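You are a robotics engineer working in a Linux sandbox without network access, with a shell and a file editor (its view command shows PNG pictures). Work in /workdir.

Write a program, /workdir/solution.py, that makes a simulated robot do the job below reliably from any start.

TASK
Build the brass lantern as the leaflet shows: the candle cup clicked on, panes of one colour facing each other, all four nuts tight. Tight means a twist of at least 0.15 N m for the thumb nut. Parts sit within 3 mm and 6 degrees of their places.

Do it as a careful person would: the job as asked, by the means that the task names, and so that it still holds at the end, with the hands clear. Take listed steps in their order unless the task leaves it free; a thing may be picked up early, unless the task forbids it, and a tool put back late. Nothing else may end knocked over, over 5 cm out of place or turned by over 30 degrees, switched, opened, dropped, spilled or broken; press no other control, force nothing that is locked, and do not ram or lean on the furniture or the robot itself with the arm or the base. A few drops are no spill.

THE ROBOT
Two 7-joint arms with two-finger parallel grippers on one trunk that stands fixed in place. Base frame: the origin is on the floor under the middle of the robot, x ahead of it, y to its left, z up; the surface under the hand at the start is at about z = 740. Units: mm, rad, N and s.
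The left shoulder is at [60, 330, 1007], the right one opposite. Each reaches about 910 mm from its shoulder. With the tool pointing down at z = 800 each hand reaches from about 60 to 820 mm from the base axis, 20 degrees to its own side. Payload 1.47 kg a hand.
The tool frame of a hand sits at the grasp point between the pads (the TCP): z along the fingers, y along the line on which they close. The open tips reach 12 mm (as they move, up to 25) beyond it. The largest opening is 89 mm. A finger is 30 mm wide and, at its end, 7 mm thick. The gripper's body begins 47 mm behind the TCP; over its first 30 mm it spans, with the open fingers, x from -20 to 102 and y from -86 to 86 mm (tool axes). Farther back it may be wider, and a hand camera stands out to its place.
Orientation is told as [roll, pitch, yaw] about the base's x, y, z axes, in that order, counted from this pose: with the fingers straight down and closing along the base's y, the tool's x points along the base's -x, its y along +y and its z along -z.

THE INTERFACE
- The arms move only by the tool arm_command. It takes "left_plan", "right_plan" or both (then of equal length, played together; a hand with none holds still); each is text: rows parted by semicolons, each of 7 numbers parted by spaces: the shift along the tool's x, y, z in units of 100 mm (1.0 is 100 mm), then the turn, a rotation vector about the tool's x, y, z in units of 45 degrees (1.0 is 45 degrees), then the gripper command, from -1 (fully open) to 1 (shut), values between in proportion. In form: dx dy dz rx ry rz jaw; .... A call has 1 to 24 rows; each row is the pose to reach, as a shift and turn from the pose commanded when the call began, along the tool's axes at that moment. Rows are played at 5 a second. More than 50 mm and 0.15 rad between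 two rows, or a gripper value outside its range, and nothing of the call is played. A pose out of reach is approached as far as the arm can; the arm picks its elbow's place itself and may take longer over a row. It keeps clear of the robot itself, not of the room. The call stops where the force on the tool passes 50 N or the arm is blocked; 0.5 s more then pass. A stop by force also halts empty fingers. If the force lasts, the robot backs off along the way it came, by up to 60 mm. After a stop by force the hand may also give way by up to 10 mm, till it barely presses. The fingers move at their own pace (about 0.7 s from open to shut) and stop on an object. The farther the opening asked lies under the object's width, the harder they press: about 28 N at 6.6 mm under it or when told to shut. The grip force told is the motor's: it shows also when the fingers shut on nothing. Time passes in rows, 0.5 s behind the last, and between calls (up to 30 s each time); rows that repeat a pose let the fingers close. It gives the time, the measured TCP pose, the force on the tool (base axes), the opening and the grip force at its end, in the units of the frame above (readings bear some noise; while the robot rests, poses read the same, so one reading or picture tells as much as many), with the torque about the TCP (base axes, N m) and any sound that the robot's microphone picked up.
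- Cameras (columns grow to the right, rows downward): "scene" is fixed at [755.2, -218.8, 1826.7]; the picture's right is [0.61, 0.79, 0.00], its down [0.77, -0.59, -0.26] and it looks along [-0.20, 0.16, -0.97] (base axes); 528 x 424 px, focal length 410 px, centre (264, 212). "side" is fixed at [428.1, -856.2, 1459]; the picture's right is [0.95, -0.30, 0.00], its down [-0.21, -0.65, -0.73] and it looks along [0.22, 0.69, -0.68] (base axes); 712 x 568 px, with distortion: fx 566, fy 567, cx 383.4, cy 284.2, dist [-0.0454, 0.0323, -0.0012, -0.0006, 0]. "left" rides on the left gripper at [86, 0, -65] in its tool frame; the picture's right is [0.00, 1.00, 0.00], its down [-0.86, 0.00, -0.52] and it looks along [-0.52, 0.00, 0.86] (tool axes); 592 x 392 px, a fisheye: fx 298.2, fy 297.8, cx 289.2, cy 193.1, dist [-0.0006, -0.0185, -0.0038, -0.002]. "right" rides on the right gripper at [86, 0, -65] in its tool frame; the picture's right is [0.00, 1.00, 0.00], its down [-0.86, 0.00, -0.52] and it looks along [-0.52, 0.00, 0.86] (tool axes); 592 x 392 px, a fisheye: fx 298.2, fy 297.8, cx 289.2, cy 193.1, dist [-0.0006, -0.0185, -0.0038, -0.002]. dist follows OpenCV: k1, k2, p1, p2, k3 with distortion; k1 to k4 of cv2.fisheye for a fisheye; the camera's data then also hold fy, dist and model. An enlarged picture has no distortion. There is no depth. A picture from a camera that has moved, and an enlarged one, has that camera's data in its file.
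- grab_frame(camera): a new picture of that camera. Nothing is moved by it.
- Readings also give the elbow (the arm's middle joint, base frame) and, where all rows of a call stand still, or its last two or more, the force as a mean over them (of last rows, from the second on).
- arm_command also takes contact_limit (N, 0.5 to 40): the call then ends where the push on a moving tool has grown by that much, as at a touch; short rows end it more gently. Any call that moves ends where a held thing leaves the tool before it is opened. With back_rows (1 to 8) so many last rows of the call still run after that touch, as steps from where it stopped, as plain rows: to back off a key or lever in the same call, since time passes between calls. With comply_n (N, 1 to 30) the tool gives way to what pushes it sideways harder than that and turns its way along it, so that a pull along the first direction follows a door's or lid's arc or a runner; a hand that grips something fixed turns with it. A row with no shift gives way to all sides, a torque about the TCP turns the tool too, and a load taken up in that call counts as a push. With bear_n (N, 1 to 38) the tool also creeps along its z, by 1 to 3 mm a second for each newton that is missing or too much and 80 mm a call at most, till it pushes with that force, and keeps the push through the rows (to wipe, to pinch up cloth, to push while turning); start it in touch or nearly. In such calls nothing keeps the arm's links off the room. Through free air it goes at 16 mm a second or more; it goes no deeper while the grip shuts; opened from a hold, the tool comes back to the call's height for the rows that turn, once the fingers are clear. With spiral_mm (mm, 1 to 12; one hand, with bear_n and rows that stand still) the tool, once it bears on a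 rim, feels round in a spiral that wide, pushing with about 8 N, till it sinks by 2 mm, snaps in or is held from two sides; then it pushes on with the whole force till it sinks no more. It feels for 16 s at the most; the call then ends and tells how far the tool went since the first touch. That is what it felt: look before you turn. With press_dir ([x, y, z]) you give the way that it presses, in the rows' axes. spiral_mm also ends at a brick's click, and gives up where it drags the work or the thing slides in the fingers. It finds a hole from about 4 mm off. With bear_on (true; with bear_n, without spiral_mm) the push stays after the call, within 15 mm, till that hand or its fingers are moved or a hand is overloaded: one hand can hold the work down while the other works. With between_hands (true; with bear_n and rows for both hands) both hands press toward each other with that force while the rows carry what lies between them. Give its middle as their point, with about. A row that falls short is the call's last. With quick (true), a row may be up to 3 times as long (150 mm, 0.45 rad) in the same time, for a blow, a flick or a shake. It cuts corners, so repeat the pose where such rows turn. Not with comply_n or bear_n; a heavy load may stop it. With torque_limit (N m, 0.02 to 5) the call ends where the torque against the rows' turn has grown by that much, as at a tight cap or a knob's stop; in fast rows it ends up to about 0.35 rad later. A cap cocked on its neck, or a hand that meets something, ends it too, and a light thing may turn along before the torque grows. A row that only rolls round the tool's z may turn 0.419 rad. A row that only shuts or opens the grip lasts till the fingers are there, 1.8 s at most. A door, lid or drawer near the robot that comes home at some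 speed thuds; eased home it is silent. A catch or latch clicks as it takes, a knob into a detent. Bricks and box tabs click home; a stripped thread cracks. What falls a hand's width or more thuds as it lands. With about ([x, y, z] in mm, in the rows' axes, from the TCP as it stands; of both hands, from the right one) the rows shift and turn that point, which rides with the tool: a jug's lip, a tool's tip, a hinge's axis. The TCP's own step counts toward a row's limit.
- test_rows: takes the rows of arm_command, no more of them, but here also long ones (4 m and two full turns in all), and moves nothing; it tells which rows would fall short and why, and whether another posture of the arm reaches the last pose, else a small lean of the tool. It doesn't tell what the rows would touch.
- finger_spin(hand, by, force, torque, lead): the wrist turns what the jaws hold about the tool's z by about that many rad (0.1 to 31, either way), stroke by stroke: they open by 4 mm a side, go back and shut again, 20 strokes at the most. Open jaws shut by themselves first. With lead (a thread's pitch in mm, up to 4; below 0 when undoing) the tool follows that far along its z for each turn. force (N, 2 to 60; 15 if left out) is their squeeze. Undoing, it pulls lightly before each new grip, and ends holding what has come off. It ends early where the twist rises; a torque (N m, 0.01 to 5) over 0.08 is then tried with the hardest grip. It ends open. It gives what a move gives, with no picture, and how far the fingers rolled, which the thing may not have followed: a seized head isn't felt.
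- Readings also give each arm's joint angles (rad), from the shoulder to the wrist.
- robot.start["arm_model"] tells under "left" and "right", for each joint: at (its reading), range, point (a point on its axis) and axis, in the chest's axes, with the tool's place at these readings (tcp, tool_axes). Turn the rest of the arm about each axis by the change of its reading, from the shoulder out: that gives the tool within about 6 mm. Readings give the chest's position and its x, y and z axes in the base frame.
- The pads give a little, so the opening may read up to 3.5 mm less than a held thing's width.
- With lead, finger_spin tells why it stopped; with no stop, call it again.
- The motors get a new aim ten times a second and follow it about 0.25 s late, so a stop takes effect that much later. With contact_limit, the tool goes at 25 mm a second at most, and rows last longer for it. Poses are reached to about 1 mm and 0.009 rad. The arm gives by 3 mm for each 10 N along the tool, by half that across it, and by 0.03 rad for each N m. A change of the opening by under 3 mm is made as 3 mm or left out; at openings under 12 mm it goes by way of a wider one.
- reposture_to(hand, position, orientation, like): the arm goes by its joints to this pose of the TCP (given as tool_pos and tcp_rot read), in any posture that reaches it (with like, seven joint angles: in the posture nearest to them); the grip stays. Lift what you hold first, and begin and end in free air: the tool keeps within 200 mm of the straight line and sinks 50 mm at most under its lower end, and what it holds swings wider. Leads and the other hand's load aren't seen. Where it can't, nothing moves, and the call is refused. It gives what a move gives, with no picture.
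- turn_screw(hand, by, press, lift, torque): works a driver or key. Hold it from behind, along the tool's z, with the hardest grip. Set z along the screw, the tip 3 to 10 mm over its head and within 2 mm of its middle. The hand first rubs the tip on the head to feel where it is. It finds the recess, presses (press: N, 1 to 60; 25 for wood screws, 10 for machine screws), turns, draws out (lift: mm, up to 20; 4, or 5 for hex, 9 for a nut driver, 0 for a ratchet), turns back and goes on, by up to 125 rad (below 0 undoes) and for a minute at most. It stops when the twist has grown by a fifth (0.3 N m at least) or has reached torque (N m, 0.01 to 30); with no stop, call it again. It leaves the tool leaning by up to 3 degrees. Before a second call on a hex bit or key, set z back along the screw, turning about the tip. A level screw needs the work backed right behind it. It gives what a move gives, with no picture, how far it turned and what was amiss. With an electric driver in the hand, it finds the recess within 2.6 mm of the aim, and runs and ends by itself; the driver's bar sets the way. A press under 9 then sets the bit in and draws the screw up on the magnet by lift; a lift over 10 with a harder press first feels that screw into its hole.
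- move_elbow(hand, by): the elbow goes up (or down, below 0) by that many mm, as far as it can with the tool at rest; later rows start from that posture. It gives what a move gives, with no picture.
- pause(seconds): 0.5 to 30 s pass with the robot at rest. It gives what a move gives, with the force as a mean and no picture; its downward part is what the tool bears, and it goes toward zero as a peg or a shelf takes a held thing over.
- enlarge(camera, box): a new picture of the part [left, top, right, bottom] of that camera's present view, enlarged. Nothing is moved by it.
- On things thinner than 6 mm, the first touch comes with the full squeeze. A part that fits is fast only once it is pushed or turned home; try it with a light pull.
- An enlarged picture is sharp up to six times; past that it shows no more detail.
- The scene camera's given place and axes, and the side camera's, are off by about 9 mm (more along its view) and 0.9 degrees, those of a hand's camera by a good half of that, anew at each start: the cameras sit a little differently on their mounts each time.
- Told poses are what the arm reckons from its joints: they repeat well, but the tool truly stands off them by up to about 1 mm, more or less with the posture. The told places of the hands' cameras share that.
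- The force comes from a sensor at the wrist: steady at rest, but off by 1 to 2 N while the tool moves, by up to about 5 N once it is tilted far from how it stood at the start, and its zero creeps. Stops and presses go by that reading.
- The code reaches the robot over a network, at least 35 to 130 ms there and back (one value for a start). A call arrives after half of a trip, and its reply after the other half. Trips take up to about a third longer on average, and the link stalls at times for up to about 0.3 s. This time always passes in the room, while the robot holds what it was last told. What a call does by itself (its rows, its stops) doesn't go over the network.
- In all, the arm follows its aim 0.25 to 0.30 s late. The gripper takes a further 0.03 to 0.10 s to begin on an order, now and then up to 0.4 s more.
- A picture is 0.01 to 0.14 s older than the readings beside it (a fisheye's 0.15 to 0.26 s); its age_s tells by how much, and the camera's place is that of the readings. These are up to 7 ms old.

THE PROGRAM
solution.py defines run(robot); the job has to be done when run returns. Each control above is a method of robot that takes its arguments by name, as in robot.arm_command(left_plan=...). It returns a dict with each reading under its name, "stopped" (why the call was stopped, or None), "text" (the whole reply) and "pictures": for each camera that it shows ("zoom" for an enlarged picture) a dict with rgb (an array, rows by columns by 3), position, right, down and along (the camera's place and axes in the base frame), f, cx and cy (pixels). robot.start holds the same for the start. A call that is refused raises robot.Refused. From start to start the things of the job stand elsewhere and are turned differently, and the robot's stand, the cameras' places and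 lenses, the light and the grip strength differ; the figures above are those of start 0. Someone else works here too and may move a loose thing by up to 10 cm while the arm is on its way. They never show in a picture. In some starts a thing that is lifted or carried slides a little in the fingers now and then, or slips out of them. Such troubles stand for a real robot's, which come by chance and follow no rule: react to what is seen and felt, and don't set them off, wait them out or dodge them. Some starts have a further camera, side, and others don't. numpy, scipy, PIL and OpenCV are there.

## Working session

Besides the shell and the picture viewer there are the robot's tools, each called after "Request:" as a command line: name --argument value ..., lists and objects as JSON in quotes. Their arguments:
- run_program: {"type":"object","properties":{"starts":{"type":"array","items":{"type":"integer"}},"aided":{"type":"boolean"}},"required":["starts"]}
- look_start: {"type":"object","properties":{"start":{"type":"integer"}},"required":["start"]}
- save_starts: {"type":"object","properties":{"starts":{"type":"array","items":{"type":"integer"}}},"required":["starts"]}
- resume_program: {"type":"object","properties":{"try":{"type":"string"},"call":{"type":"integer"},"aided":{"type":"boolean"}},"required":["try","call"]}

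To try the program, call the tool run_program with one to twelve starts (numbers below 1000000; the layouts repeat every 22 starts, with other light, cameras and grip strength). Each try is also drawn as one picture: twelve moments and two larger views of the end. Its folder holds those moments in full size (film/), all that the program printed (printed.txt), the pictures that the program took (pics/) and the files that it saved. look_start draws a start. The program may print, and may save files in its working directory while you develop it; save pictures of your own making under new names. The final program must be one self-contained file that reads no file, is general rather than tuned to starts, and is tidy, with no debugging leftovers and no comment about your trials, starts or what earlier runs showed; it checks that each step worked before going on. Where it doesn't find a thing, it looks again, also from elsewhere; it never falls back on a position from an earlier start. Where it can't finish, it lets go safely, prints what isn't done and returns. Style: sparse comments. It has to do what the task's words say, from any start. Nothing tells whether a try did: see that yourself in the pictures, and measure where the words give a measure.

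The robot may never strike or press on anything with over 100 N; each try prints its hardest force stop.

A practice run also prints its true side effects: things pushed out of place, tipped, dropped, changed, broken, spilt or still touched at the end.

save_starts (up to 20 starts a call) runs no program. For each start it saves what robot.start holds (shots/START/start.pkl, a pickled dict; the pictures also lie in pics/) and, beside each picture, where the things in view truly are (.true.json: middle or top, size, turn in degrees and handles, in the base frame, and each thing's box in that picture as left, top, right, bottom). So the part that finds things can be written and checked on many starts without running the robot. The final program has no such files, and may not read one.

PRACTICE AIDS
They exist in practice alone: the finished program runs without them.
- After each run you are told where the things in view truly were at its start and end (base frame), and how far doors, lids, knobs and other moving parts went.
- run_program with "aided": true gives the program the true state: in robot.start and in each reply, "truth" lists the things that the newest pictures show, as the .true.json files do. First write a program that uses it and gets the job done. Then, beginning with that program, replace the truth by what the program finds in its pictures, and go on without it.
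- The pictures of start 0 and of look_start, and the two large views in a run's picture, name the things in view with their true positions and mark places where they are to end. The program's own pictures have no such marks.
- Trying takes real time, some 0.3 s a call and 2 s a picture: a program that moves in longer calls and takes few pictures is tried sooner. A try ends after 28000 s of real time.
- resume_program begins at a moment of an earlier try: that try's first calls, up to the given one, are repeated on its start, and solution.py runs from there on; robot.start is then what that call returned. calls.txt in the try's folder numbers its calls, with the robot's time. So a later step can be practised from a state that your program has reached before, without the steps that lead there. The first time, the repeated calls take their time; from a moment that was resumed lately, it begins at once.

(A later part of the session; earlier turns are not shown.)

Request:
run_program --starts '[2,4,5,7,8,9,10,11]' --aided true

```text
start 2: the program ran to its end; ended at 648 s after 330 calls; force stops 0; side effects: none; picture: runs/014_start2/film.png
truly, at the start (base frame, mm): lantern foot middle [679.0, 33.0, 816.0], turned 89.0 degrees; short candle middle [685.0, -206.0, 779.0], turned 0.0 degrees; corner post middle [720.0, -193.0, 804.0], turned -90.0 degrees; pierced panel middle [539.0, 249.0, 767.0], turned -94.0 degrees; orange pane middle [546.0, 369.0, 785.0], turned -94.0 degrees; corner post middle [720.0, -127.0, 804.0], turned -90.0 degrees; pierced panel middle [605.0, 245.0, 767.0], turned -94.0 degrees; blue pane middle [615.0, 364.0, 785.0], turned -94.0 degrees; corner post middle [650.0, -127.0, 804.0], turned -90.0 degrees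; pierced panel middle [671.0, 240.0, 767.0], turned -94.0 degrees; orange pane middle [677.0, 360.0, 785.0], turned -94.0 degrees; corner post middle [650.0, -193.0, 804.0], turned -90.0 degrees; pierced panel middle [737.0, 236.0, 767.0], turned -94.0 degrees; blue pane middle [743.0, 356.0, 785.0], turned -94.0 degrees; domed roof middle [686.0, -450.0, 784.0], turned -68.0 degrees; candle cup middle [560.0, -130.0, 762.0], turned -90.0 degrees
truly, at the end (base frame, mm): lantern foot middle [569.0, 11.0, 816.0], turned 75.0 degrees; short candle middle [569.0, 10.0, 806.0], turned 29.0 degrees; corner post middle [508.0, -24.0, 819.0], turned -18.0 degrees; pierced panel middle [521.0, 24.0, 782.0], turned -105.0 degrees; orange pane middle [555.0, -38.0, 836.0], turned 165.0 degrees; corner post middle [604.0, -51.0, 819.0], turned -105.0 degrees; pierced panel middle [555.0, -38.0, 782.0], turned -15.0 degrees; blue pane middle [521.0, 23.0, 836.0], turned 75.0 degrees; corner post middle [631.0, 45.0, 819.0], turned -18.0 degrees; pierced panel middle [617.0, -3.0, 782.0], turned -105.0 degrees; orange pane middle [669.0, 360.0, 785.0], turned -94.0 degrees; corner post middle [534.0, 72.0, 819.0], turned -15.0 degrees; pierced panel middle [583.0, 59.0, 782.0], turned -15.0 degrees; blue pane middle [733.0, 355.0, 785.0], turned -94.0 degrees; domed roof middle [686.0, -450.0, 784.0], turned -68.0 degrees; candle cup middle [569.0, 11.0, 778.0], turned -60.0 degrees
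mishap 70 154s the candle didn't go in
mishap 247 457s the pane can't be gripped
mishap 256 477s the pane can't be gripped
mishap 265 497s the pane can't be gripped
mishap 274 517s the pane can't be gripped
mishap 283 538s the pane can't be gripped
mishap 292 558s the pane can't be gripped
mishap 301 578s the pane can't be gripped
mishap 310 599s the pane can't be gripped
mishap 319 620s the pane can't be gripped
Gave up: the pane can't be gripped.
Not fitted: pane, pane, roof, nut, nut, nut, nut.

start 4: the program ran to its end; ended at 991 s after 510 calls; force stops 0; side effects: lamp nut2 is still touched; picture: runs/014_start4/film.png
truly, at the start (base frame, mm): lantern foot middle [688.0, -83.0, 816.0], turned -124.0 degrees; short candle middle [572.0, -336.0, 779.0], turned -87.0 degrees; corner post middle [733.0, -332.0, 804.0], turned -87.0 degrees; pierced panel middle [543.0, 110.0, 767.0], turned -91.0 degrees; orange pane middle [544.0, 230.0, 785.0], turned -91.0 degrees; corner post middle [729.0, -266.0, 804.0], turned -87.0 degrees; pierced panel middle [609.0, 108.0, 767.0], turned -91.0 degrees; blue pane middle [614.0, 228.0, 785.0], turned -91.0 degrees; corner post middle [659.0, -270.0, 804.0], turned -87.0 degrees; pierced panel middle [675.0, 107.0, 767.0], turned -91.0 degrees; orange pane middle [676.0, 227.0, 785.0], turned -91.0 degrees; corner post middle [663.0, -336.0, 804.0], turned -87.0 degrees; pierced panel middle [741.0, 105.0, 767.0], turned -91.0 degrees; blue pane middle [742.0, 225.0, 785.0], turned -91.0 degrees; domed roof middle [713.0, -586.0, 784.0], turned 118.0 degrees; candle cup middle [569.0, -278.0, 762.0], turned -87.0 degrees
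truly, at the end (base frame, mm): lantern foot middle [567.0, -61.0, 816.0], turned -127.0 degrees; short candle middle [567.0, -61.0, 806.0], turned -63.0 degrees; corner post middle [576.0, -131.0, 819.0], turned -36.0 degrees; pierced panel middle [526.0, -31.0, 782.0], turned -127.0 degrees; orange pane middle [537.0, -101.0, 836.0], turned -37.0 degrees; corner post middle [496.0, -71.0, 819.0], turned -37.0 degrees; pierced panel middle [536.0, -101.0, 782.0], turned 143.0 degrees; blue pane middle [526.0, -32.0, 836.0], turned -127.0 degrees; corner post middle [556.0, 9.0, 819.0], turned -37.0 degrees; pierced panel middle [606.0, -91.0, 782.0], turned -127.0 degrees; orange pane middle [597.0, -21.0, 836.0], turned -37.0 degrees; corner post middle [637.0, -51.0, 819.0], turned -37.0 degrees; pierced panel middle [597.0, -21.0, 782.0], turned -37.0 degrees; blue pane middle [607.0, -91.0, 836.0], turned -127.0 degrees; domed roof middle [567.0, -60.0, 911.0], turned -127.0 degrees; candle cup middle [567.0, -61.0, 778.0], turned -76.0 degrees
mishap 300 544s the roof didn't go in
mishap 350 625s the nut met something on its way down
mishap 351 627s the nut can't be gripped
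mishap 360 649s the nut can't be gripped
mishap 369 670s the nut can't be gripped
mishap 378 691s the nut can't be gripped
mishap 387 712s the nut can't be gripped
mishap 396 733s the nut can't be gripped
mishap 405 754s the nut can't be gripped
mishap 414 775s the nut can't be gripped
Gave up: the nut can't be gripped.
mishap 423 796s the nut can't be gripped
mishap 432 816s the nut can't be gripped
mishap 441 837s the nut can't be gripped
mishap 451 858s the nut can't be gripped
mishap 460 878s the nut can't be gripped
mishap 470 900s the nut can't be gripped
mishap 480 922s the nut can't be gripped
mishap 489 942s the nut can't be gripped
mishap 498 961s the nut can't be gripped
Gave up: the nut can't be gripped.
Not fitted: nut, nut, nut.

start 5: the program ran to its end; ended at 338 s after 136 calls; force stops 0; side effects: none; picture: runs/014_start5/film.png
truly, at the start (base frame, mm): lantern foot middle [674.0, 10.0, 816.0], turned 15.0 degrees; short candle middle [554.0, -240.0, 779.0], turned -86.0 degrees; corner post middle [713.0, -233.0, 804.0], turned -86.0 degrees; pierced panel middle [555.0, 194.0, 767.0], turned -89.0 degrees; orange pane middle [551.0, 314.0, 785.0], turned -89.0 degrees; corner post middle [709.0, -167.0, 804.0], turned -86.0 degrees; pierced panel middle [621.0, 196.0, 767.0], turned -89.0 degrees; blue pane middle [621.0, 316.0, 785.0], turned -89.0 degrees; corner post middle [639.0, -172.0, 804.0], turned -86.0 degrees; pierced panel middle [687.0, 197.0, 767.0], turned -89.0 degrees; orange pane middle [683.0, 317.0, 785.0], turned -89.0 degrees; corner post middle [644.0, -238.0, 804.0], turned -86.0 degrees; pierced panel middle [753.0, 198.0, 767.0], turned -89.0 degrees; blue pane middle [749.0, 318.0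, 785.0], turned -89.0 degrees; domed roof middle [726.0, -424.0, 786.0], turned 61.0 degrees; candle cup middle [518.0, -164.0, 762.0], turned -176.0 degrees
truly, at the end (base frame, mm): lantern foot middle [570.0, 4.0, 816.0], turned 34.0 degrees; short candle middle [554.0, -240.0, 779.0], turned -86.0 degrees; corner post middle [713.0, -233.0, 804.0], turned -86.0 degrees; pierced panel middle [555.0, 194.0, 767.0], turned -89.0 degrees; orange pane middle [551.0, 314.0, 785.0], turned -89.0 degrees; corner post middle [709.0, -167.0, 804.0], turned -86.0 degrees; pierced panel middle [621.0, 196.0, 767.0], turned -89.0 degrees; blue pane middle [621.0, 316.0, 785.0], turned -89.0 degrees; corner post middle [639.0, -172.0, 804.0], turned -86.0 degrees; pierced panel middle [687.0, 197.0, 767.0], turned -89.0 degrees; orange pane middle [683.0, 317.0, 785.0], turned -89.0 degrees; corner post middle [644.0, -238.0, 804.0], turned -86.0 degrees; pierced panel middle [753.0, 198.0, 767.0], turned -89.0 degrees; blue pane middle [749.0, 318.0, 785.0], turned -89.0 degrees; domed roof middle [726.0, -424.0, 786.0], turned 61.0 degrees; candle cup middle [518.0, -164.0, 762.0], turned -176.0 degrees
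mishap 37 101s the cup is not where it was
mishap 47 125s the cup is not where it was
mishap 58 154s the cup is not where it was
mishap 69 181s the cup is not where it was
mishap 80 206s the cup is not where it was
mishap 91 232s the cup is not where it was
mishap 101 254s the cup is not where it was
mishap 113 284s the cup is not where it was
mishap 123 305s the cup is not where it was
Gave up: the cup is not where it was.
Not fitted: cup, candle, post, post, post, post, panel, panel, panel, panel, pane, pane, pane, pane, roof, nut, nut, nut, nut.

start 7: the program ran to its end; ended at 552 s after 297 calls; force stops 0; side effects: none; picture: runs/014_start7/film.png
truly, at the start (base frame, mm): lantern foot middle [732.0, -29.0, 816.0], turned -10.0 degrees; short candle middle [590.0, -169.0, 779.0], turned 54.0 degrees; corner post middle [706.0, -237.0, 804.0], turned -87.0 degrees; pierced panel middle [543.0, 214.0, 767.0], turned -95.0 degrees; orange pane middle [551.0, 334.0, 785.0], turned -95.0 degrees; corner post middle [702.0, -172.0, 804.0], turned -87.0 degrees; pierced panel middle [609.0, 209.0, 767.0], turned -95.0 degrees; blue pane middle [620.0, 328.0, 785.0], turned -95.0 degrees; corner post middle [633.0, -176.0, 804.0], turned -87.0 degrees; pierced panel middle [674.0, 203.0, 767.0], turned -95.0 degrees; orange pane middle [682.0, 323.0, 785.0], turned -95.0 degrees; corner post middle [636.0, -242.0, 804.0], turned -87.0 degrees; pierced panel middle [740.0, 198.0, 767.0], turned -95.0 degrees; blue pane middle [748.0, 318.0, 785.0], turned -95.0 degrees; domed roof middle [680.0, -381.0, 786.0], turned -87.0 degrees; candle cup middle [527.0, -200.0, 762.0], turned -84.0 degrees
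truly, at the end (base frame, mm): lantern foot middle [568.0, -5.0, 816.0], turned -47.0 degrees; short candle middle [567.0, -5.0, 806.0], turned 64.0 degrees; corner post middle [497.0, -3.0, 819.0], turned -52.0 degrees; pierced panel middle [563.0, 32.0, 766.0], turned 4.0 degrees; orange pane middle [551.0, 334.0, 785.0], turned -95.0 degrees; corner post middle [565.0, -76.0, 819.0], turned -47.0 degrees; pierced panel middle [534.0, 31.0, 785.0], turned 43.0 degrees; blue pane middle [620.0, 328.0, 785.0], turned -95.0 degrees; corner post middle [638.0, -7.0, 819.0], turned -47.0 degrees; pierced panel middle [502.0, 79.0, 742.0], turned 43.0 degrees; orange pane middle [682.0, 323.0, 785.0], turned -95.0 degrees; corner post middle [570.0, 66.0, 819.0], turned -45.0 degrees; pierced panel middle [740.0, 198.0, 767.0], turned -95.0 degrees; blue pane middle [748.0, 318.0, 785.0], turned -95.0 degrees; domed roof middle [680.0, -381.0, 786.0], turned -87.0 degrees; candle cup middle [568.0, -5.0, 778.0], turned -84.0 degrees
mishap 79 167s the candle didn't go in
mishap 88 180s the candle didn't go in
mishap 97 193s the candle didn't go in
mishap 196 344s the panel is not home
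mishap 200 354s the panel is not where it was
mishap 227 410s the panel is not home
mishap 230 419s the panel is not where it was
mishap 256 462s the panel is not home
mishap 259 471s the panel is not where it was
mishap 268 485s the panel can't be gripped
mishap 277 505s the panel can't be gripped
mishap 286 525s the panel can't be gripped
Gave up: the panel can't be gripped.
Not fitted: panel, panel, panel, panel, pane, pane, pane, pane, roof, nut, nut, nut, nut.

start 8: the program ran to its end; ended at 754 s after 378 calls; force stops 0; side effects: none; picture: runs/014_start8/film.png
truly, at the start (base frame, mm): lantern foot middle [702.0, 4.0, 816.0], turned 145.0 degrees; short candle middle [604.0, -188.0, 779.0], turned -75.0 degrees; corner post middle [720.0, -243.0, 804.0], turned -90.0 degrees; pierced panel middle [555.0, 209.0, 767.0], turned -96.0 degrees; orange pane middle [565.0, 329.0, 785.0], turned -96.0 degrees; corner post middle [720.0, -177.0, 804.0], turned -90.0 degrees; pierced panel middle [621.0, 203.0, 767.0], turned -96.0 degrees; blue pane middle [634.0, 322.0, 785.0], turned -96.0 degrees; corner post middle [650.0, -177.0, 804.0], turned -90.0 degrees; pierced panel middle [687.0, 196.0, 767.0], turned -96.0 degrees; orange pane middle [697.0, 316.0, 785.0], turned -96.0 degrees; corner post middle [650.0, -243.0, 804.0], turned -90.0 degrees; pierced panel middle [753.0, 190.0, 767.0], turned -96.0 degrees; blue pane middle [762.0, 310.0, 785.0], turned -96.0 degrees; domed roof middle [669.0, -390.0, 786.0], turned -176.0 degrees; candle cup middle [553.0, -204.0, 762.0], turned -92.0 degrees
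truly, at the end (base frame, mm): lantern foot middle [566.0, 5.0, 816.0], turned 144.0 degrees; short candle middle [566.0, 5.0, 806.0], turned -21.0 degrees; corner post middle [496.0, -7.0, 819.0], turned -37.0 degrees; pierced panel middle [525.0, 34.0, 782.0], turned 55.0 degrees; orange pane middle [553.0, 329.0, 785.0], turned -95.0 degrees; corner post middle [577.0, -65.0, 819.0], turned -36.0 degrees; pierced panel middle [536.0, -37.0, 782.0], turned -36.0 degrees; blue pane middle [618.0, 324.0, 785.0], turned -95.0 degrees; corner post middle [635.0, 16.0, 819.0], turned -37.0 degrees; pierced panel middle [606.0, -24.0, 782.0], turned 55.0 degrees; orange pane middle [684.0, 318.0, 785.0], turned -95.0 degrees; corner post middle [554.0, 74.0, 819.0], turned -37.0 degrees; pierced panel middle [595.0, 45.0, 782.0], turned -35.0 degrees; blue pane middle [750.0, 312.0, 785.0], turned -95.0 degrees; domed roof middle [669.0, -390.0, 786.0], turned -176.0 degrees; candle cup middle [566.0, 5.0, 778.0], turned -97.0 degrees
mishap 73 176s the fingers missed the nut
mishap 204 398s the panel slipped out of the fingers
mishap 272 520s the fingers missed the panel
mishap 296 562s the pane can't be gripped
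mishap 304 578s the pane can't be gripped
mishap 313 599s the pane can't be gripped
mishap 322 620s the pane can't be gripped
mishap 331 641s the pane can't be gripped
mishap 340 662s the pane can't be gripped
mishap 349 683s the pane can't be gripped
mishap 358 704s the pane can't be gripped
mishap 367 724s the pane can't be gripped
Gave up: the pane can't be gripped.
Not fitted: pane, pane, pane, pane, roof, nut, nut, nut, nut.

start 9: the program ran to its end; ended at 554 s after 278 calls; force stops 0; side effects: none; picture: runs/014_start9/film.png
truly, at the start (base frame, mm): lantern foot middle [736.0, -9.0, 816.0], turned 173.0 degrees; short candle middle [603.0, -170.0, 779.0], turned -79.0 degrees; corner post middle [720.0, -243.0, 804.0], turned -90.0 degrees; pierced panel middle [549.0, 172.0, 767.0], turned -87.0 degrees; orange pane middle [541.0, 292.0, 785.0], turned -87.0 degrees; corner post middle [720.0, -177.0, 804.0], turned -90.0 degrees; pierced panel middle [615.0, 176.0, 767.0], turned -87.0 degrees; blue pane middle [610.0, 296.0, 785.0], turned -87.0 degrees; corner post middle [650.0, -177.0, 804.0], turned -90.0 degrees; pierced panel middle [681.0, 179.0, 767.0], turned -87.0 degrees; orange pane middle [672.0, 299.0, 785.0], turned -87.0 degrees; corner post middle [650.0, -243.0, 804.0], turned -90.0 degrees; pierced panel middle [747.0, 183.0, 767.0], turned -87.0 degrees; blue pane middle [738.0, 303.0, 785.0], turned -87.0 degrees; domed roof middle [707.0, -417.0, 786.0], turned -150.0 degrees; candle cup middle [523.0, -244.0, 762.0], turned 119.0 degrees
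truly, at the end (base frame, mm): lantern foot middle [569.0, -9.0, 816.0], turned 145.0 degrees; short candle middle [569.0, -9.0, 806.0], turned -55.0 degrees; corner post middle [557.0, 61.0, 819.0], turned -32.0 degrees; pierced panel middle [598.0, 32.0, 782.0], turned 144.0 degrees; orange pane middle [539.0, 292.0, 785.0], turned -87.0 degrees; corner post middle [499.0, -21.0, 819.0], turned -35.0 degrees; pierced panel middle [600.0, 145.0, 761.0], turned -68.0 degrees; blue pane middle [605.0, 295.0, 785.0], turned -87.0 degrees; corner post middle [581.0, -79.0, 819.0], turned -36.0 degrees; pierced panel middle [679.0, 179.0, 767.0], turned -87.0 degrees; orange pane middle [671.0, 299.0, 785.0], turned -87.0 degrees; corner post middle [639.0, 3.0, 819.0], turned -37.0 degrees; pierced panel middle [745.0, 183.0, 767.0], turned -87.0 degrees; blue pane middle [737.0, 303.0, 785.0], turned -87.0 degrees; domed roof middle [707.0, -417.0, 786.0], turned -149.0 degrees; candle cup middle [569.0, -9.0, 778.0], turned 144.0 degrees
mishap 37 105s the nut slipped out of the fingers
mishap 195 370s the panel slipped out of the fingers
mishap 205 388s the panel can't be gripped
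mishap 214 409s the panel can't be gripped
mishap 223 429s the panel can't be gripped
mishap 232 449s the panel can't be gripped
mishap 241 469s the panel can't be gripped
mishap 250 490s the panel can't be gripped
mishap 259 510s the panel can't be gripped
mishap 268 530s the panel can't be gripped
Gave up: the panel can't be gripped.
Not fitted: panel, panel, panel, pane, pane, pane, pane, roof, nut, nut, nut, nut.

start 10: the program ran to its end; ended at 784 s after 428 calls; force stops 0; side effects: none; picture: runs/014_start10/film.png
truly, at the start (base frame, mm): lantern foot middle [712.0, -20.0, 816.0], turned -74.0 degrees; short candle middle [609.0, -155.0, 779.0], turned -70.0 degrees; corner post middle [720.0, -243.0, 804.0], turned -90.0 degrees; pierced panel middle [542.0, 196.0, 767.0], turned -86.0 degrees; orange pane middle [531.0, 315.0, 785.0], turned -86.0 degrees; corner post middle [720.0, -177.0, 804.0], turned -90.0 degrees; pierced panel middle [608.0, 201.0, 767.0], turned -86.0 degrees; blue pane middle [600.0, 320.0, 785.0], turned -86.0 degrees; corner post middle [650.0, -177.0, 804.0], turned -90.0 degrees; pierced panel middle [674.0, 206.0, 767.0], turned -86.0 degrees; orange pane middle [663.0, 325.0, 785.0], turned -86.0 degrees; corner post middle [650.0, -243.0, 804.0], turned -90.0 degrees; pierced panel middle [739.0, 211.0, 767.0], turned -86.0 degrees; blue pane middle [728.0, 331.0, 785.0], turned -86.0 degrees; domed roof middle [645.0, -376.0, 786.0], turned -98.0 degrees; candle cup middle [560.0, -180.0, 762.0], turned -90.0 degrees
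truly, at the end (base frame, mm): lantern foot middle [567.0, -10.0, 816.0], turned -70.0 degrees; short candle middle [567.0, -9.0, 806.0], turned -36.0 degrees; corner post middle [502.0, 20.0, 819.0], turned -72.0 degrees; pierced panel middle [550.0, 38.0, 782.0], turned -160.0 degrees; orange pane middle [519.0, -27.0, 836.0], turned -70.0 degrees; corner post middle [537.0, -74.0, 819.0], turned -69.0 degrees; pierced panel middle [519.0, -27.0, 782.0], turned -70.0 degrees; blue pane middle [550.0, 37.0, 836.0], turned 20.0 degrees; corner post middle [631.0, -39.0, 819.0], turned -70.0 degrees; pierced panel middle [584.0, -57.0, 782.0], turned 20.0 degrees; orange pane middle [614.0, 7.0, 836.0], turned -70.0 degrees; corner post middle [596.0, 54.0, 819.0], turned -71.0 degrees; pierced panel middle [613.0, 8.0, 782.0], turned -70.0 degrees; blue pane middle [583.0, -56.0, 836.0], turned 20.0 degrees; domed roof middle [567.0, -9.0, 911.0], turned -70.0 degrees; candle cup middle [567.0, -10.0, 778.0], turned -85.0 degrees
The lantern is built.

start 11: the program ran to its end; ended at 381 s after 199 calls; force stops 0; side effects: none; picture: runs/014_start11/film.png
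truly, at the start (base frame, mm): lantern foot middle [710.0, -8.0, 816.0], turned 117.0 degrees; short candle middle [616.0, -246.0, 779.0], turned 140.0 degrees; corner post middle [724.0, -236.0, 804.0], turned -88.0 degrees; pierced panel middle [551.0, 192.0, 767.0], turned -92.0 degrees; orange pane middle [554.0, 312.0, 785.0], turned -92.0 degrees; corner post middle [721.0, -170.0, 804.0], turned -88.0 degrees; pierced panel middle [617.0, 190.0, 767.0], turned -92.0 degrees; blue pane middle [623.0, 309.0, 785.0], turned -92.0 degrees; corner post middle [651.0, -173.0, 804.0], turned -88.0 degrees; pierced panel middle [683.0, 187.0, 767.0], turned -92.0 degrees; orange pane middle [686.0, 307.0, 785.0], turned -92.0 degrees; corner post middle [654.0, -239.0, 804.0], turned -88.0 degrees; pierced panel middle [748.0, 184.0, 767.0], turned -92.0 degrees; blue pane middle [752.0, 304.0, 785.0], turned -92.0 degrees; domed roof middle [687.0, -435.0, 786.0], turned 0.0 degrees; candle cup middle [547.0, -199.0, 762.0], turned -79.0 degrees
truly, at the end (base frame, mm): lantern foot middle [569.0, -9.0, 816.0], turned 119.0 degrees; short candle middle [569.0, -10.0, 806.0], turned -178.0 degrees; corner post middle [501.0, 10.0, 819.0], turned -66.0 degrees; pierced panel middle [545.0, 34.0, 782.0], turned -151.0 degrees; orange pane middle [552.0, 314.0, 785.0], turned -93.0 degrees; corner post middle [549.0, -77.0, 819.0], turned -59.0 degrees; pierced panel middle [525.0, -34.0, 782.0], turned -61.0 degrees; blue pane middle [619.0, 310.0, 785.0], turned -93.0 degrees; corner post middle [637.0, -29.0, 819.0], turned -62.0 degrees; pierced panel middle [547.0, 194.0, 767.0], turned -93.0 degrees; orange pane middle [683.0, 307.0, 785.0], turned -93.0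 degrees; corner post middle [589.0, 58.0, 819.0], turned -61.0 degrees; pierced panel middle [745.0, 184.0, 767.0], turned -93.0 degrees; blue pane middle [751.0, 303.0, 785.0], turned -93.0 degrees; domed roof middle [687.0, -435.0, 786.0], turned 0.0 degrees; candle cup middle [569.0, -9.0, 778.0], turned -21.0 degrees
mishap 182 352s the left hand was stopped: fell short
mishap 183 353s the left hand was stopped: fell short
mishap 184 354s the left hand was stopped: fell short
mishap 185 355s the left hand was stopped: fell short
mishap 186 356s the left hand was stopped: fell short
mishap 187 357s the left hand was stopped: fell short
mishap 188 358s the left hand was stopped: fell short
mishap 189 359s the left hand was stopped: fell short
mishap 190 360s the left hand was stopped: fell short
Gave up: the left hand was stopped: fell short.
Not fitted: panel, panel, pane, pane, pane, pane, roof, nut, nut, nut, nut.
```

```bash
cd /workdir; grep -n "MISHAP" runs/014_start2/log.txt | head -3; awk '/STEP 12/,/MISHAP 256/' runs/014_start2/log.txt | cut -c1-260 | head -70
```

```text
110:MISHAP 70 try 1 the candle didn't go in
412:MISHAP 247 try 1 the pane can't be gripped
438:MISHAP 256 try 2 the pane can't be gripped
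STEP 12 fit_on ('pane', 'blue')
=== saved fit12 call 245 time 451.5 real 530 cpu 36 rss 501
  plan left pane [743.0, 355.1, 783.4] ('cost 0.25', '[0.0, 0.0, 72.6] R[180.0, 0.0, 0.0]', 19, 'pick', [52.43, 1.02, 1.46, 0.01], [0.05, -0.0, -1.0], 'place', [65.84, 1.13, -1.3, 0.0], [0.0, 0.0, -1.0]) 0.1s
  plan right pane [743.0, 355.1, 783.4] None 0.0s
  #246 457s/534 l arm_c n21  -> [744.6, 354.0, 875.0] F[0.1, 0.1, -0.2] T[0.0, 0.02, -0.01] op18.9/0.2 q[-0.9, 1.5, 1.8] 
  sight pane [737.9, 355.1, 749.4] R[-5.5, -5.0, 85.8] scores [0.77] truth d[0.6, 0.5, 0.1] yaw -94.0 tilt 7 z[749.0, 821.0]
  plan left pane [733.6, 355.5, 785.1] None 0.2s
  plan right pane [733.6, 355.5, 785.1] None 0.0s
  !! take the pane can't be taken to its place
  plan left pane [733.6, 355.5, 785.1] None 0.2s
  plan right pane [733.6, 355.5, 785.1] None 0.0s
  !! take the pane can't be gripped
MISHAP 247 try 1 the pane can't be gripped
=== saved m247 call 247 time 457.0 real 536 cpu 37 rss 501
  #248 461s/539 l arm_c n16  -> [736.0, 333.0, 894.5] F[0.4, 0.0, 0.0] T[-0.01, 0.06, -0.03] op88.7/0.1 q[-1.0, 1.6, 0.1] 
  #249 465s/542 l arm_c n16  -> [728.6, 316.6, 910.3] F[-0.2, 0.1, 0.0] T[-0.01, -0.03, -0.02] op88.7/0.0 q[-1.1, 1.6, -1.3] 
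  #251 469s/546 l arm_c n15  -> [740.9, 349.8, 914.6] F[-0.3, 0.1, 0.0] T[-0.02, -0.03, -0.02] op88.7/0.1 q[-1.1, 1.3, -0.1] 
  #253 473s/550 l arm_c n16  -> [741.4, 360.6, 914.5] F[0.2, -0.3, -0.1] T[0.04, 0.02, 0.01] op88.7/0.1 q[-1.1, 1.3, 1.2] 
  #255 477s/554 l arm_c n15  -> [725.1, 393.3, 911.0] F[-0.1, -0.2, -0.1] T[0.04, -0.02, -0.01] op88.7/0.0 q[-0.9, 1.5, 2.1] 
=== saved reg256 call 256 time 476.6 real 555 cpu 37 rss 501
  register post 0.2s
    P board wood [644.3, -259.4, 762.5] 0.84 tilt 0 
    P rack wood [641.9, 302.2, 751.5] 0.60 tilt 0 
    P foot brass [568.0, 10.4, 816.6] 0.70 tilt 0 truth d[-1.0, -0.6, 0.6] yaw 75.0 tilt 0 z[740.0, 892.0]
    P roof brass [685.1, -448.8, 782.2] 0.81 tilt 4 truth d[-0.9, 1.2, -1.8] yaw -68.0 tilt 5 z[740.0, 827.0]
    P pane blue [733.1, 355.3, 784.7] 0.70 tilt 6 truth d[0.1, 0.3, -0.3] yaw -94.0 tilt 7 z[749.0, 821.0]
    P pane orange [668.4, 360.1, 785.8] 0.63 tilt 3 truth d[-0.6, 0.1, 0.8] yaw -94.0 tilt 4 z[749.0, 821.0]
    P nut brass [718.9, -308.4, 760.0] 0.66 tilt 90 
    P nut brass [615.2, -234.7, 760.4] 0.65 tilt 90 
    P nut brass [565.3, -406.2, 760.9] 0.65 tilt 90 
    P nut brass [864.9, -268.8, 750.7] 0.51 tilt 90 
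    missing []
  plan left pane [733.1, 355.3, 784.7] None 0.2s
  plan right pane [733.1, 355.3, 784.7] None 0.0s
  !! take the pane can't be taken to its place
  plan left pane [733.1, 355.3, 784.7] None 0.2s
  plan right pane [733.1, 355.3, 784.7] None 0.0s
  !! take the pane can't be gripped
MISHAP 256 try 2 the pane can't be gripped
STEP 12 put_down ()
=== saved put12 call 328 time 639.9 real 728 cpu 44 rss 583
STEP 12 stand_clear ()
=== saved sta12 call 328 time 639.9 real 728 cpu 44 rss 583
  #329 644s/732 l arm_c n15  -> [349.0, 439.2, 1020.7] F[-0.5, 0.4, -0.7] T[-0.05, -0.08, -0.01] op88.7/0.1 q[-0.8, 1.7, 1.0] 
  #330 648s/735 r arm_c n15  -> [349.9, -440.3, 1022.5] F[0.7, 0.0, -0.1] T[0.01, 0.13, -0.01] op34.0/0.1 q[-0.2, 1.3, 0.3] 
```

View /workdir/runs/014_start2/film.png

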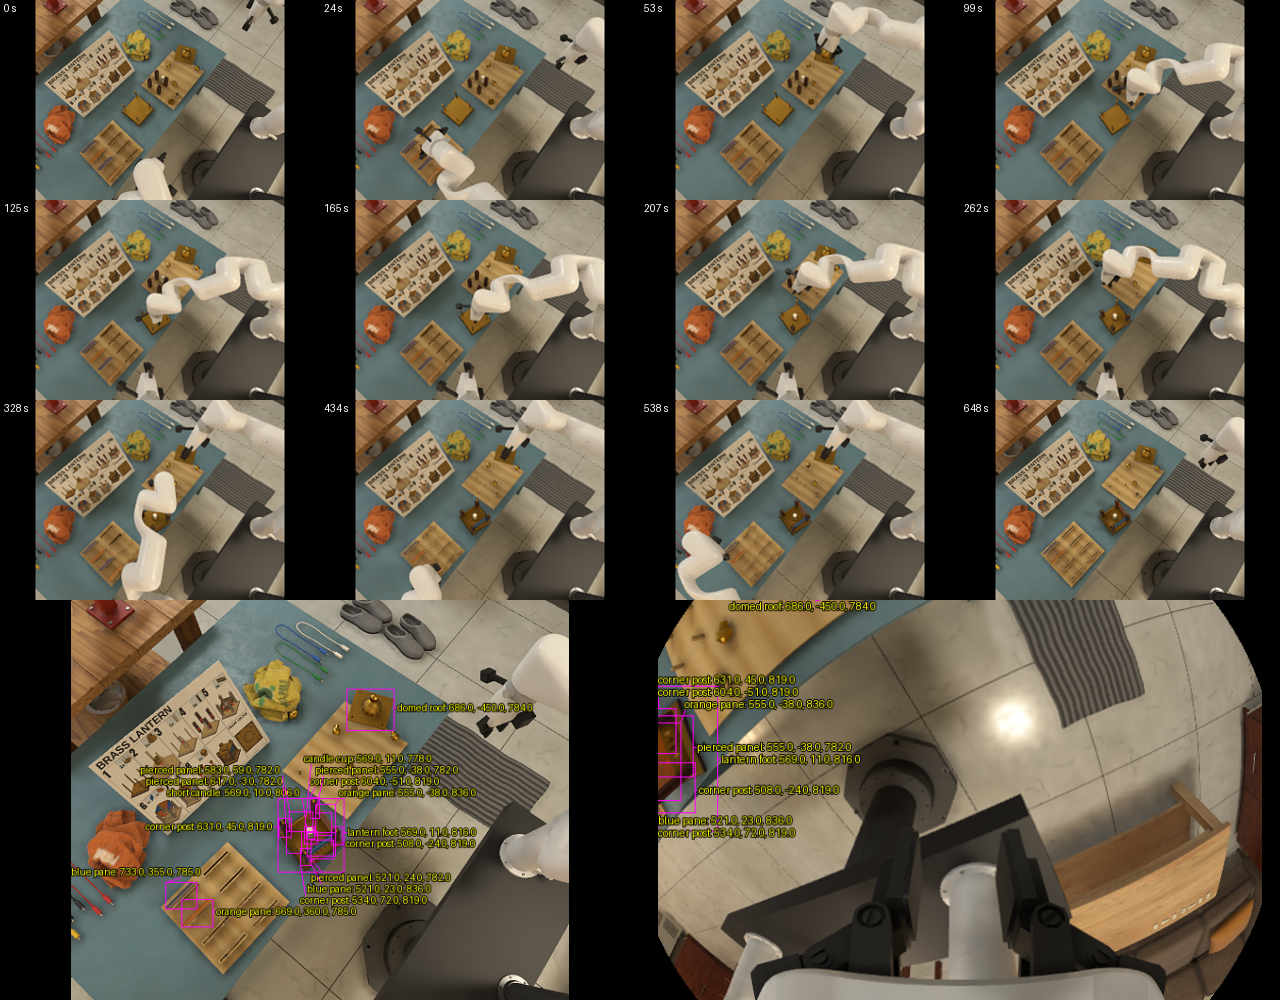

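```bash
cd /workdir; awk '/STEP 1 fit/,/STEP 2 fit/' runs/014_start7/log.txt | cut -c1-230 | head -90
```

```text
STEP 1 fit_on ('candle', 'white')
=== saved fit1 call 65 time 144.3 real 184 cpu 24 rss 316
  plan left candle [590.2, -167.6, 778.9] ('cost 0.07', '[-2.0, 1.1, 58.9] R[170.8, -45.8, 14.9]', 37, 'pick', [38.59, 0.92, 0.27, 0.05], [0.15, -0.08, -0.99], 'place', [157.47, 0.65, 0.04, 0.02], [0.15, -0.09, -0.98]) 0.1s
  plan right candle [590.2, -167.6, 778.9] ('cost 0.02', '[-1.1, -0.3, 59.0] R[-177.6, -23.4, -7.8]', 37, 'pick', [190.99, 0.64, -0.03, 0.0], [0.08, 0.03, -1.0], 'place', [141.05, 0.78, -0.08, 0.01], [0.08, 0.04, -1.0]) 0.3s
  #66 148s/188 r arm_c n11  -> [582.9, -169.2, 862.2] F[-0.1, 0.6, -0.3] T[-0.09, -0.01, 0.01] op36.8/0.1 q[-0.0, 0.8, 0.1] 
  sight candle [590.3, -168.1, 749.6] R[0.3, -0.5, 0.0] scores [0.73] truth d[0.1, 0.7, 0.6] yaw 54.0 tilt 0 z[749.0, 809.0]
  #68 149s/190 r arm_c n2  -> [583.8, -169.8, 848.2] F[-0.1, 0.8, 0.0] T[-0.12, -0.02, 0.01] op36.8/0.1 q[-0.1, 0.7, 0.1] 
  #69 152s/193 r arm_c n8 {'contact_limit': 4} -> [587.1, -168.1, 808.4] F[-0.2, 0.6, -0.1] T[-0.1, -0.02, 0.0] op36.8/0.1 q[-0.1, 0.6, 0.1] 
  feel -> 0.0 2.7s
  #70 153s/194 r arm_c n1  -> [587.0, -168.1, 808.2] F[0.0, 0.7, -0.1] T[-0.11, -0.01, 0.01] op20.8/27.6 q[-0.1, 0.6, 0.1] 
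  take -> ('right', '[-4.0, -0.0, 58.9] R[177.6, 23.4, 7.8]') 10.0s
  #71 154s/196 r arm_c n3  -> [587.3, -168.1, 843.1] F[-0.4, 0.5, -0.1] T[-0.07, -0.06, -0.01] op20.8/27.5 q[-0.1, 0.7, 0.1] 
  #72 157s/199 r arm_c n12  -> [565.6, -5.3, 965.5] F[-0.1, 0.6, -0.6] T[-0.11, -0.02, -0.01] op20.8/28.1 q[-0.1, 1.1, 0.1] 
  lantern [567.3, -4.5, 740.8] R[0.2, -0.2, 43.3] score 0.64 step [-0.1, 0.3, 0.0] [0.11, -0.21, 0.05] truth d[0.5, 1.2, 0.8] yaw -47.0 tilt 0 z[740.0, 892.0]
  lantern [569.9, -6.5, 740.7] R[-0.1, -0.1, 43.2] score 0.65 step [0.8, -2.9, -0.2] [-0.18, -0.07, -0.1] truth d[0.2, 1.3, 0.8] yaw -47.0 tilt 0 z[740.0, 892.0]
  load score 0.54 step [0.46, 0.06, -0.15] [-0.16, 0.56, 0.0] doubt [0.15, 0.06, 0.14] [0.14, 0.18, 0.0]
  #75 158s/203 r arm_c n1  -> [565.7, -5.4, 965.3] F[0.1, 0.7, -0.5] T[-0.12, 0.03, 0.01] op20.8/28.0 q[-0.1, 1.1, 0.1] 
  #76 164s/209 r arm_c n5 {'contact_limit': 4} -> [564.7, -5.4, 864.0] F[-0.2, 0.5, -0.6] T[-0.06, -0.01, 0.0] op20.8/27.5 q[-0.1, 0.9, 0.2] 
  lantern [567.4, -4.6, 740.8] R[0.1, -0.2, 43.3] score 0.69 step [0.1, -0.1, -0.0] [0.06, -0.19, -0.0] truth d[0.2, 1.3, 0.8] yaw -47.0 tilt 0 z[740.0, 892.0]
  #78 165s/212 r arm_c n2  -> [564.6, -5.4, 857.1] F[0.0, 0.6, -0.5] T[-0.09, 0.0, 0.0] op20.8/28.1 q[-0.1, 0.9, 0.2] 
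  #79 167s/214 r arm_c n6 {'contact_limit': 12} -> [566.1, -5.5, 848.4] F[-0.7, 0.3, 0.3] T[-0.16, -0.03, 0.01] op20.8/27.8 q[-0.1, 0.8, 0.2] ['stopped in row 6']
  feel -> 8.900026717038694 2.0s
  lower -> 12.900026717038694 2.0s
MISHAP 79 try 1 the candle didn't go in
=== saved m79 call 79 time 166.7 real 214 cpu 25 rss 354
  #80 169s/217 r arm_c n10  -> [565.3, -5.1, 965.7] F[-0.2, 0.3, -0.6] T[-0.05, -0.03, 0.0] op20.8/27.9 q[-0.1, 1.1, 0.1] 
  plan right candle [566.4, -4.3, 936.8] ('cost 0.02', '[-1.4, -0.4, 58.9] R[-177.6, -23.4, -6.8]', 37, 'pick', [104.27, 1.13, -0.08, 0.01], [0.06, 0.04, -1.0], 'place', [139.11, 0.8, -0.08, 0.0], [0.07, 0.04, -1.0]) 0.0s
  take -> ('right', '[-3.1, 0.2, 58.8] R[177.6, 23.4, 6.8]') 0.0s
  #81 170s/218 r arm_c n3  -> [565.1, -5.2, 965.4] F[-0.3, 0.8, -0.4] T[-0.13, -0.03, -0.01] op20.8/28.0 q[-0.1, 1.1, 0.1] 
  lantern [567.2, -4.4, 741.0] R[0.2, -0.2, 43.3] score 0.64 step [0.1, 0.2, 0.3] [0.11, -0.21, 0.02] truth d[0.2, 1.2, 0.8] yaw -47.0 tilt 0 z[740.0, 892.0]
  lantern [569.9, -6.5, 740.7] R[-0.2, -0.1, 43.2] score 0.64 step [0.8, -3.0, -0.3] [-0.19, -0.07, -0.11] truth d[0.1, 1.3, 1.0] yaw -47.0 tilt 0 z[740.0, 892.0]
  load score 0.55 step [0.03, 0.05, 0.09] [0.15, -0.7, 0.0] doubt [0.15, 0.06, 0.14] [0.14, 0.17, 0.0]
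  #84 172s/221 r arm_c n1  -> [565.0, -5.4, 965.0] F[-0.3, 0.5, -0.5] T[-0.1, -0.03, 0.01] op20.8/27.6 q[-0.1, 1.1, 0.1] 
  #85 177s/226 r arm_c n5 {'contact_limit': 4} -> [565.0, -5.2, 864.6] F[-0.3, 0.5, -0.2] T[-0.07, -0.03, 0.0] op20.8/28.2 q[-0.1, 0.8, 0.2] 
  lantern [567.1, -4.6, 740.5] R[0.1, -0.1, 43.3] score 0.71 step [-0.0, 0.0, -0.5] [0.06, -0.17, -0.03] truth d[0.1, 1.3, 1.0] yaw -47.0 tilt 0 z[740.0, 892.0]
  #87 178s/228 r arm_c n2  -> [564.7, -5.6, 856.7] F[-0.6, 0.4, -0.4] T[-0.07, -0.09, 0.0] op20.8/27.9 q[-0.1, 0.8, 0.2] 
  #88 180s/230 r arm_c n6 {'contact_limit': 12} -> [565.6, -6.0, 847.9] F[-0.3, 0.1, -0.4] T[-0.09, -0.07, -0.01] op20.8/28.2 q[-0.2, 0.8, 0.2] ['stopped in row 6']
  feel -> 8.452930810318264 2.0s
  lower -> 12.452930810318264 2.0s
MISHAP 88 try 2 the candle didn't go in
=== saved m88 call 88 time 179.7 real 230 cpu 26 rss 386
  #89 182s/232 r arm_c n10  -> [565.1, -5.5, 965.9] F[-0.4, 0.6, -0.5] T[-0.1, -0.06, -0.02] op20.8/28.0 q[-0.1, 1.1, 0.1] 
  plan right candle [566.7, -4.8, 937.0] ('cost 0.25', '[-1.6, -0.3, 58.9] R[-177.6, -23.4, -8.0]', 37, 'pick', [109.99, 1.09, -0.08, 0.01], [0.08, 0.04, -1.0], 'place', [142.34, 0.78, -0.08, 0.01], [0.08, 0.05, -1.0]) 0.0s
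  take -> ('right', '[-3.6, 0.1, 58.8] R[177.6, 23.4, 8.0]') 0.0s
  #90 184s/233 r arm_c n3  -> [565.1, -5.6, 965.8] F[-0.6, 0.6, -0.5] T[-0.09, -0.09, -0.01] op20.8/28.1 q[-0.1, 1.1, 0.1] 
  lantern [567.2, -4.0, 740.8] R[0.2, -0.2, 43.3] score 0.64 step [0.5, 0.3, 0.3] [0.1, -0.21, 0.03] truth d[-0.0, 1.2, 0.5] yaw -47.0 tilt 0 z[740.0, 892.0]
  lantern [569.9, -6.5, 740.7] R[-0.1, -0.2, 43.2] score 0.63 step [0.5, -3.3, -0.1] [-0.19, -0.09, -0.11] truth d[0.1, 1.7, 0.8] yaw -47.0 tilt 0 z[740.0, 892.0]
  load score 0.55 step [0.16, 0.02, 0.0] [0.13, -0.74, 0.0] doubt [0.15, 0.06, 0.14] [0.14, 0.17, 0.0]
  #93 185s/237 r arm_c n1  -> [564.8, -5.0, 965.5] F[-0.1, 0.6, -0.5] T[-0.1, -0.02, -0.01] op20.8/27.8 q[-0.1, 1.1, 0.1] 
  #94 190s/241 r arm_c n5 {'contact_limit': 4} -> [565.0, -4.3, 864.8] F[-0.2, 0.5, -0.3] T[-0.09, -0.02, 0.01] op20.8/28.4 q[-0.1, 0.8, 0.2] 
  lantern [567.2, -4.6, 740.6] R[0.1, -0.2, 43.3] score 0.70 step [-0.3, -0.3, -0.2] [0.05, -0.2, -0.01] truth d[0.1, 1.7, 0.8] yaw -47.0 tilt 0 z[740.0, 892.0]
  #96 191s/243 r arm_c n2  -> [567.1, -4.1, 857.5] F[-0.4, 0.7, -0.2] T[-0.11, -0.04, 0.0] op20.8/27.9 q[-0.1, 0.8, 0.2] 
  #97 193s/245 r arm_c n6 {'contact_limit': 12} -> [566.0, -4.8, 849.1] F[-0.5, 0.1, -0.3] T[-0.11, 0.02, -0.01] op20.8/28.0 q[-0.1, 0.8, 0.2] ['stopped in row 6']
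  feel -> 9.600389086710136 2.4s
  lower -> 13.600389086710136 2.4s
MISHAP 97 try 3 the candle didn't go in
=== saved m97 call 97 time 192.8 real 245 cpu 26 rss 410
  #98 195s/248 r arm_c n10  -> [565.8, -4.1, 965.8] F[-0.5, 0.6, -0.3] T[-0.1, -0.08, -0.01] op20.8/27.3 q[-0.1, 1.1, 0.1] 
  plan right candle [567.5, -3.2, 936.9] ('cost 0.03', '[-1.9, -0.4, 58.9] R[-177.6, -23.4, -9.1]', 37, 'pick', [110.66, 1.08, -0.08, 0.0], [0.09, 0.05, -0.99], 'place', [145.91, 0.76, -0.09, 0.01], [0.09, 0.05, -0.99]) 0.0s
  take -> ('right', '[-4.1, 0.0, 58.8] R[177.6, 23.4, 9.1]') 0.0s
  #99 196s/249 r arm_c n3  -> [564.9, -5.7, 965.5] F[-0.4, 0.5, -0.5] T[-0.08, -0.07, 0.0] op20.8/27.3 q[-0.1, 1.1, 0.2] 
  lantern [567.1, -4.2, 740.8] R[0.2, -0.2, 43.3] score 0.65 step [0.2, 0.3, 0.1] [0.1, -0.21, 0.02] truth d[0.0, 1.2, 0.6] yaw -47.0 tilt 0 z[740.0, 892.0]
  lantern [569.9, -6.5, 740.7] R[-0.2, -0.1, 43.2] score 0.62 step [0.7, -3.2, -0.1] [-0.19, -0.07, -0.12] truth d[-0.0, 1.5, 0.8] yaw -47.0 tilt 0 z[740.0, 892.0]
  load score 0.55 step [-0.06, 0.01, 0.13] [0.0, -0.63, 0.0] doubt [0.14, 0.06, 0.13] [0.14, 0.17, 0.0]
  #102 198s/253 r arm_c n1  -> [564.7, -5.9, 965.3] F[-0.4, 0.6, -0.4] T[-0.1, -0.05, -0.01] op20.8/27.7 q[-0.1, 1.0, 0.1] 
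  #103 203s/257 r arm_c n5 {'contact_limit': 4} -> [565.0, -5.7, 864.8] F[-0.4, 0.6, -0.3] T[-0.09, -0.05, 0.0] op20.8/27.6 q[-0.1, 0.8, 0.2] 
  lantern [567.4, -4.7, 741.0] R[0.2, -0.2, 43.3] score 0.73 step [-0.0, -0.6, 0.2] [0.09, -0.21, -0.04] truth d[-0.0, 1.5, 0.8] yaw -47.0 tilt 0 z[740.0, 892.0]
  #105 204s/260 r arm_c n2  -> [564.2, -6.5, 858.7] F[-0.4, 0.6, -0.5] T[-0.09, -0.06, 0.01] op20.8/27.9 q[-0.2, 0.8, 0.2] 
  #106 206s/262 r arm_c n6 {'contact_limit': 12} -> [564.1, -7.3, 840.1] F[0.2, 0.8, -0.4] T[-0.05, -0.06, 0.0] op20.8/27.1 q[-0.2, 0.7, 0.2] 
  feel -> 0.0 1.7s
  #107 207s/263 r arm_c n4 {'contact_limit': 5} -> [564.5, -7.2, 834.7] F[-0.3, 0.4, 0.3] T[-0.05, -0.04, -0.01] op20.8/28.1 q[-0.2, 0.7, 0.2] ['stopped in row 4']
  feel -> 3.6816228843797947 1.8s
  lower -> -1.3183771156202053 3.5s
  #108 208s/264 r arm_c n1  -> [564.0, -8.0, 834.9] F[0.0, 0.5, -0.3] T[-0.07, 0.0, 0.0] op36.4/0.1 q[-0.2, 0.7, 0.2] 
  #109 210s/266 r arm_c n7  -> [563.6, -7.4, 933.2] F[-0.2, 0.4, -0.1] T[-0.07, -0.03, 0.0] op36.4/0.0 q[-0.1, 1.0, 0.1] 
  lantern [567.3, -4.3, 740.8] R[0.2, -0.1, 43.3] score 0.62 step [0.4, 0.5, -0.2] [0.11, -0.19, 0.01] truth d[0.3, 1.0, 1.0] yaw -47.0 tilt 0 z[740.0, 892.0]
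  lantern [569.9, -6.5, 740.8] R[-0.1, -0.1, 43.2] score 0.60 step [0.9, -2.6, -0.2] [-0.19, -0.08, -0.08] truth d[0.3, 1.0, 1.0] yaw -47.0 tilt 0 z[740.0, 892.0]
  confirm candle [0.83] best 0.83 [-0.2, -0.4, 0.1] R[0.0, 0.0, -0.0] n [113, 103] truth d[0.2, 0.6, 1.1] yaw 67.0 tilt 0 z[776.0, 836.0]
STEP 2 fit_on ('post', 'dark')
```

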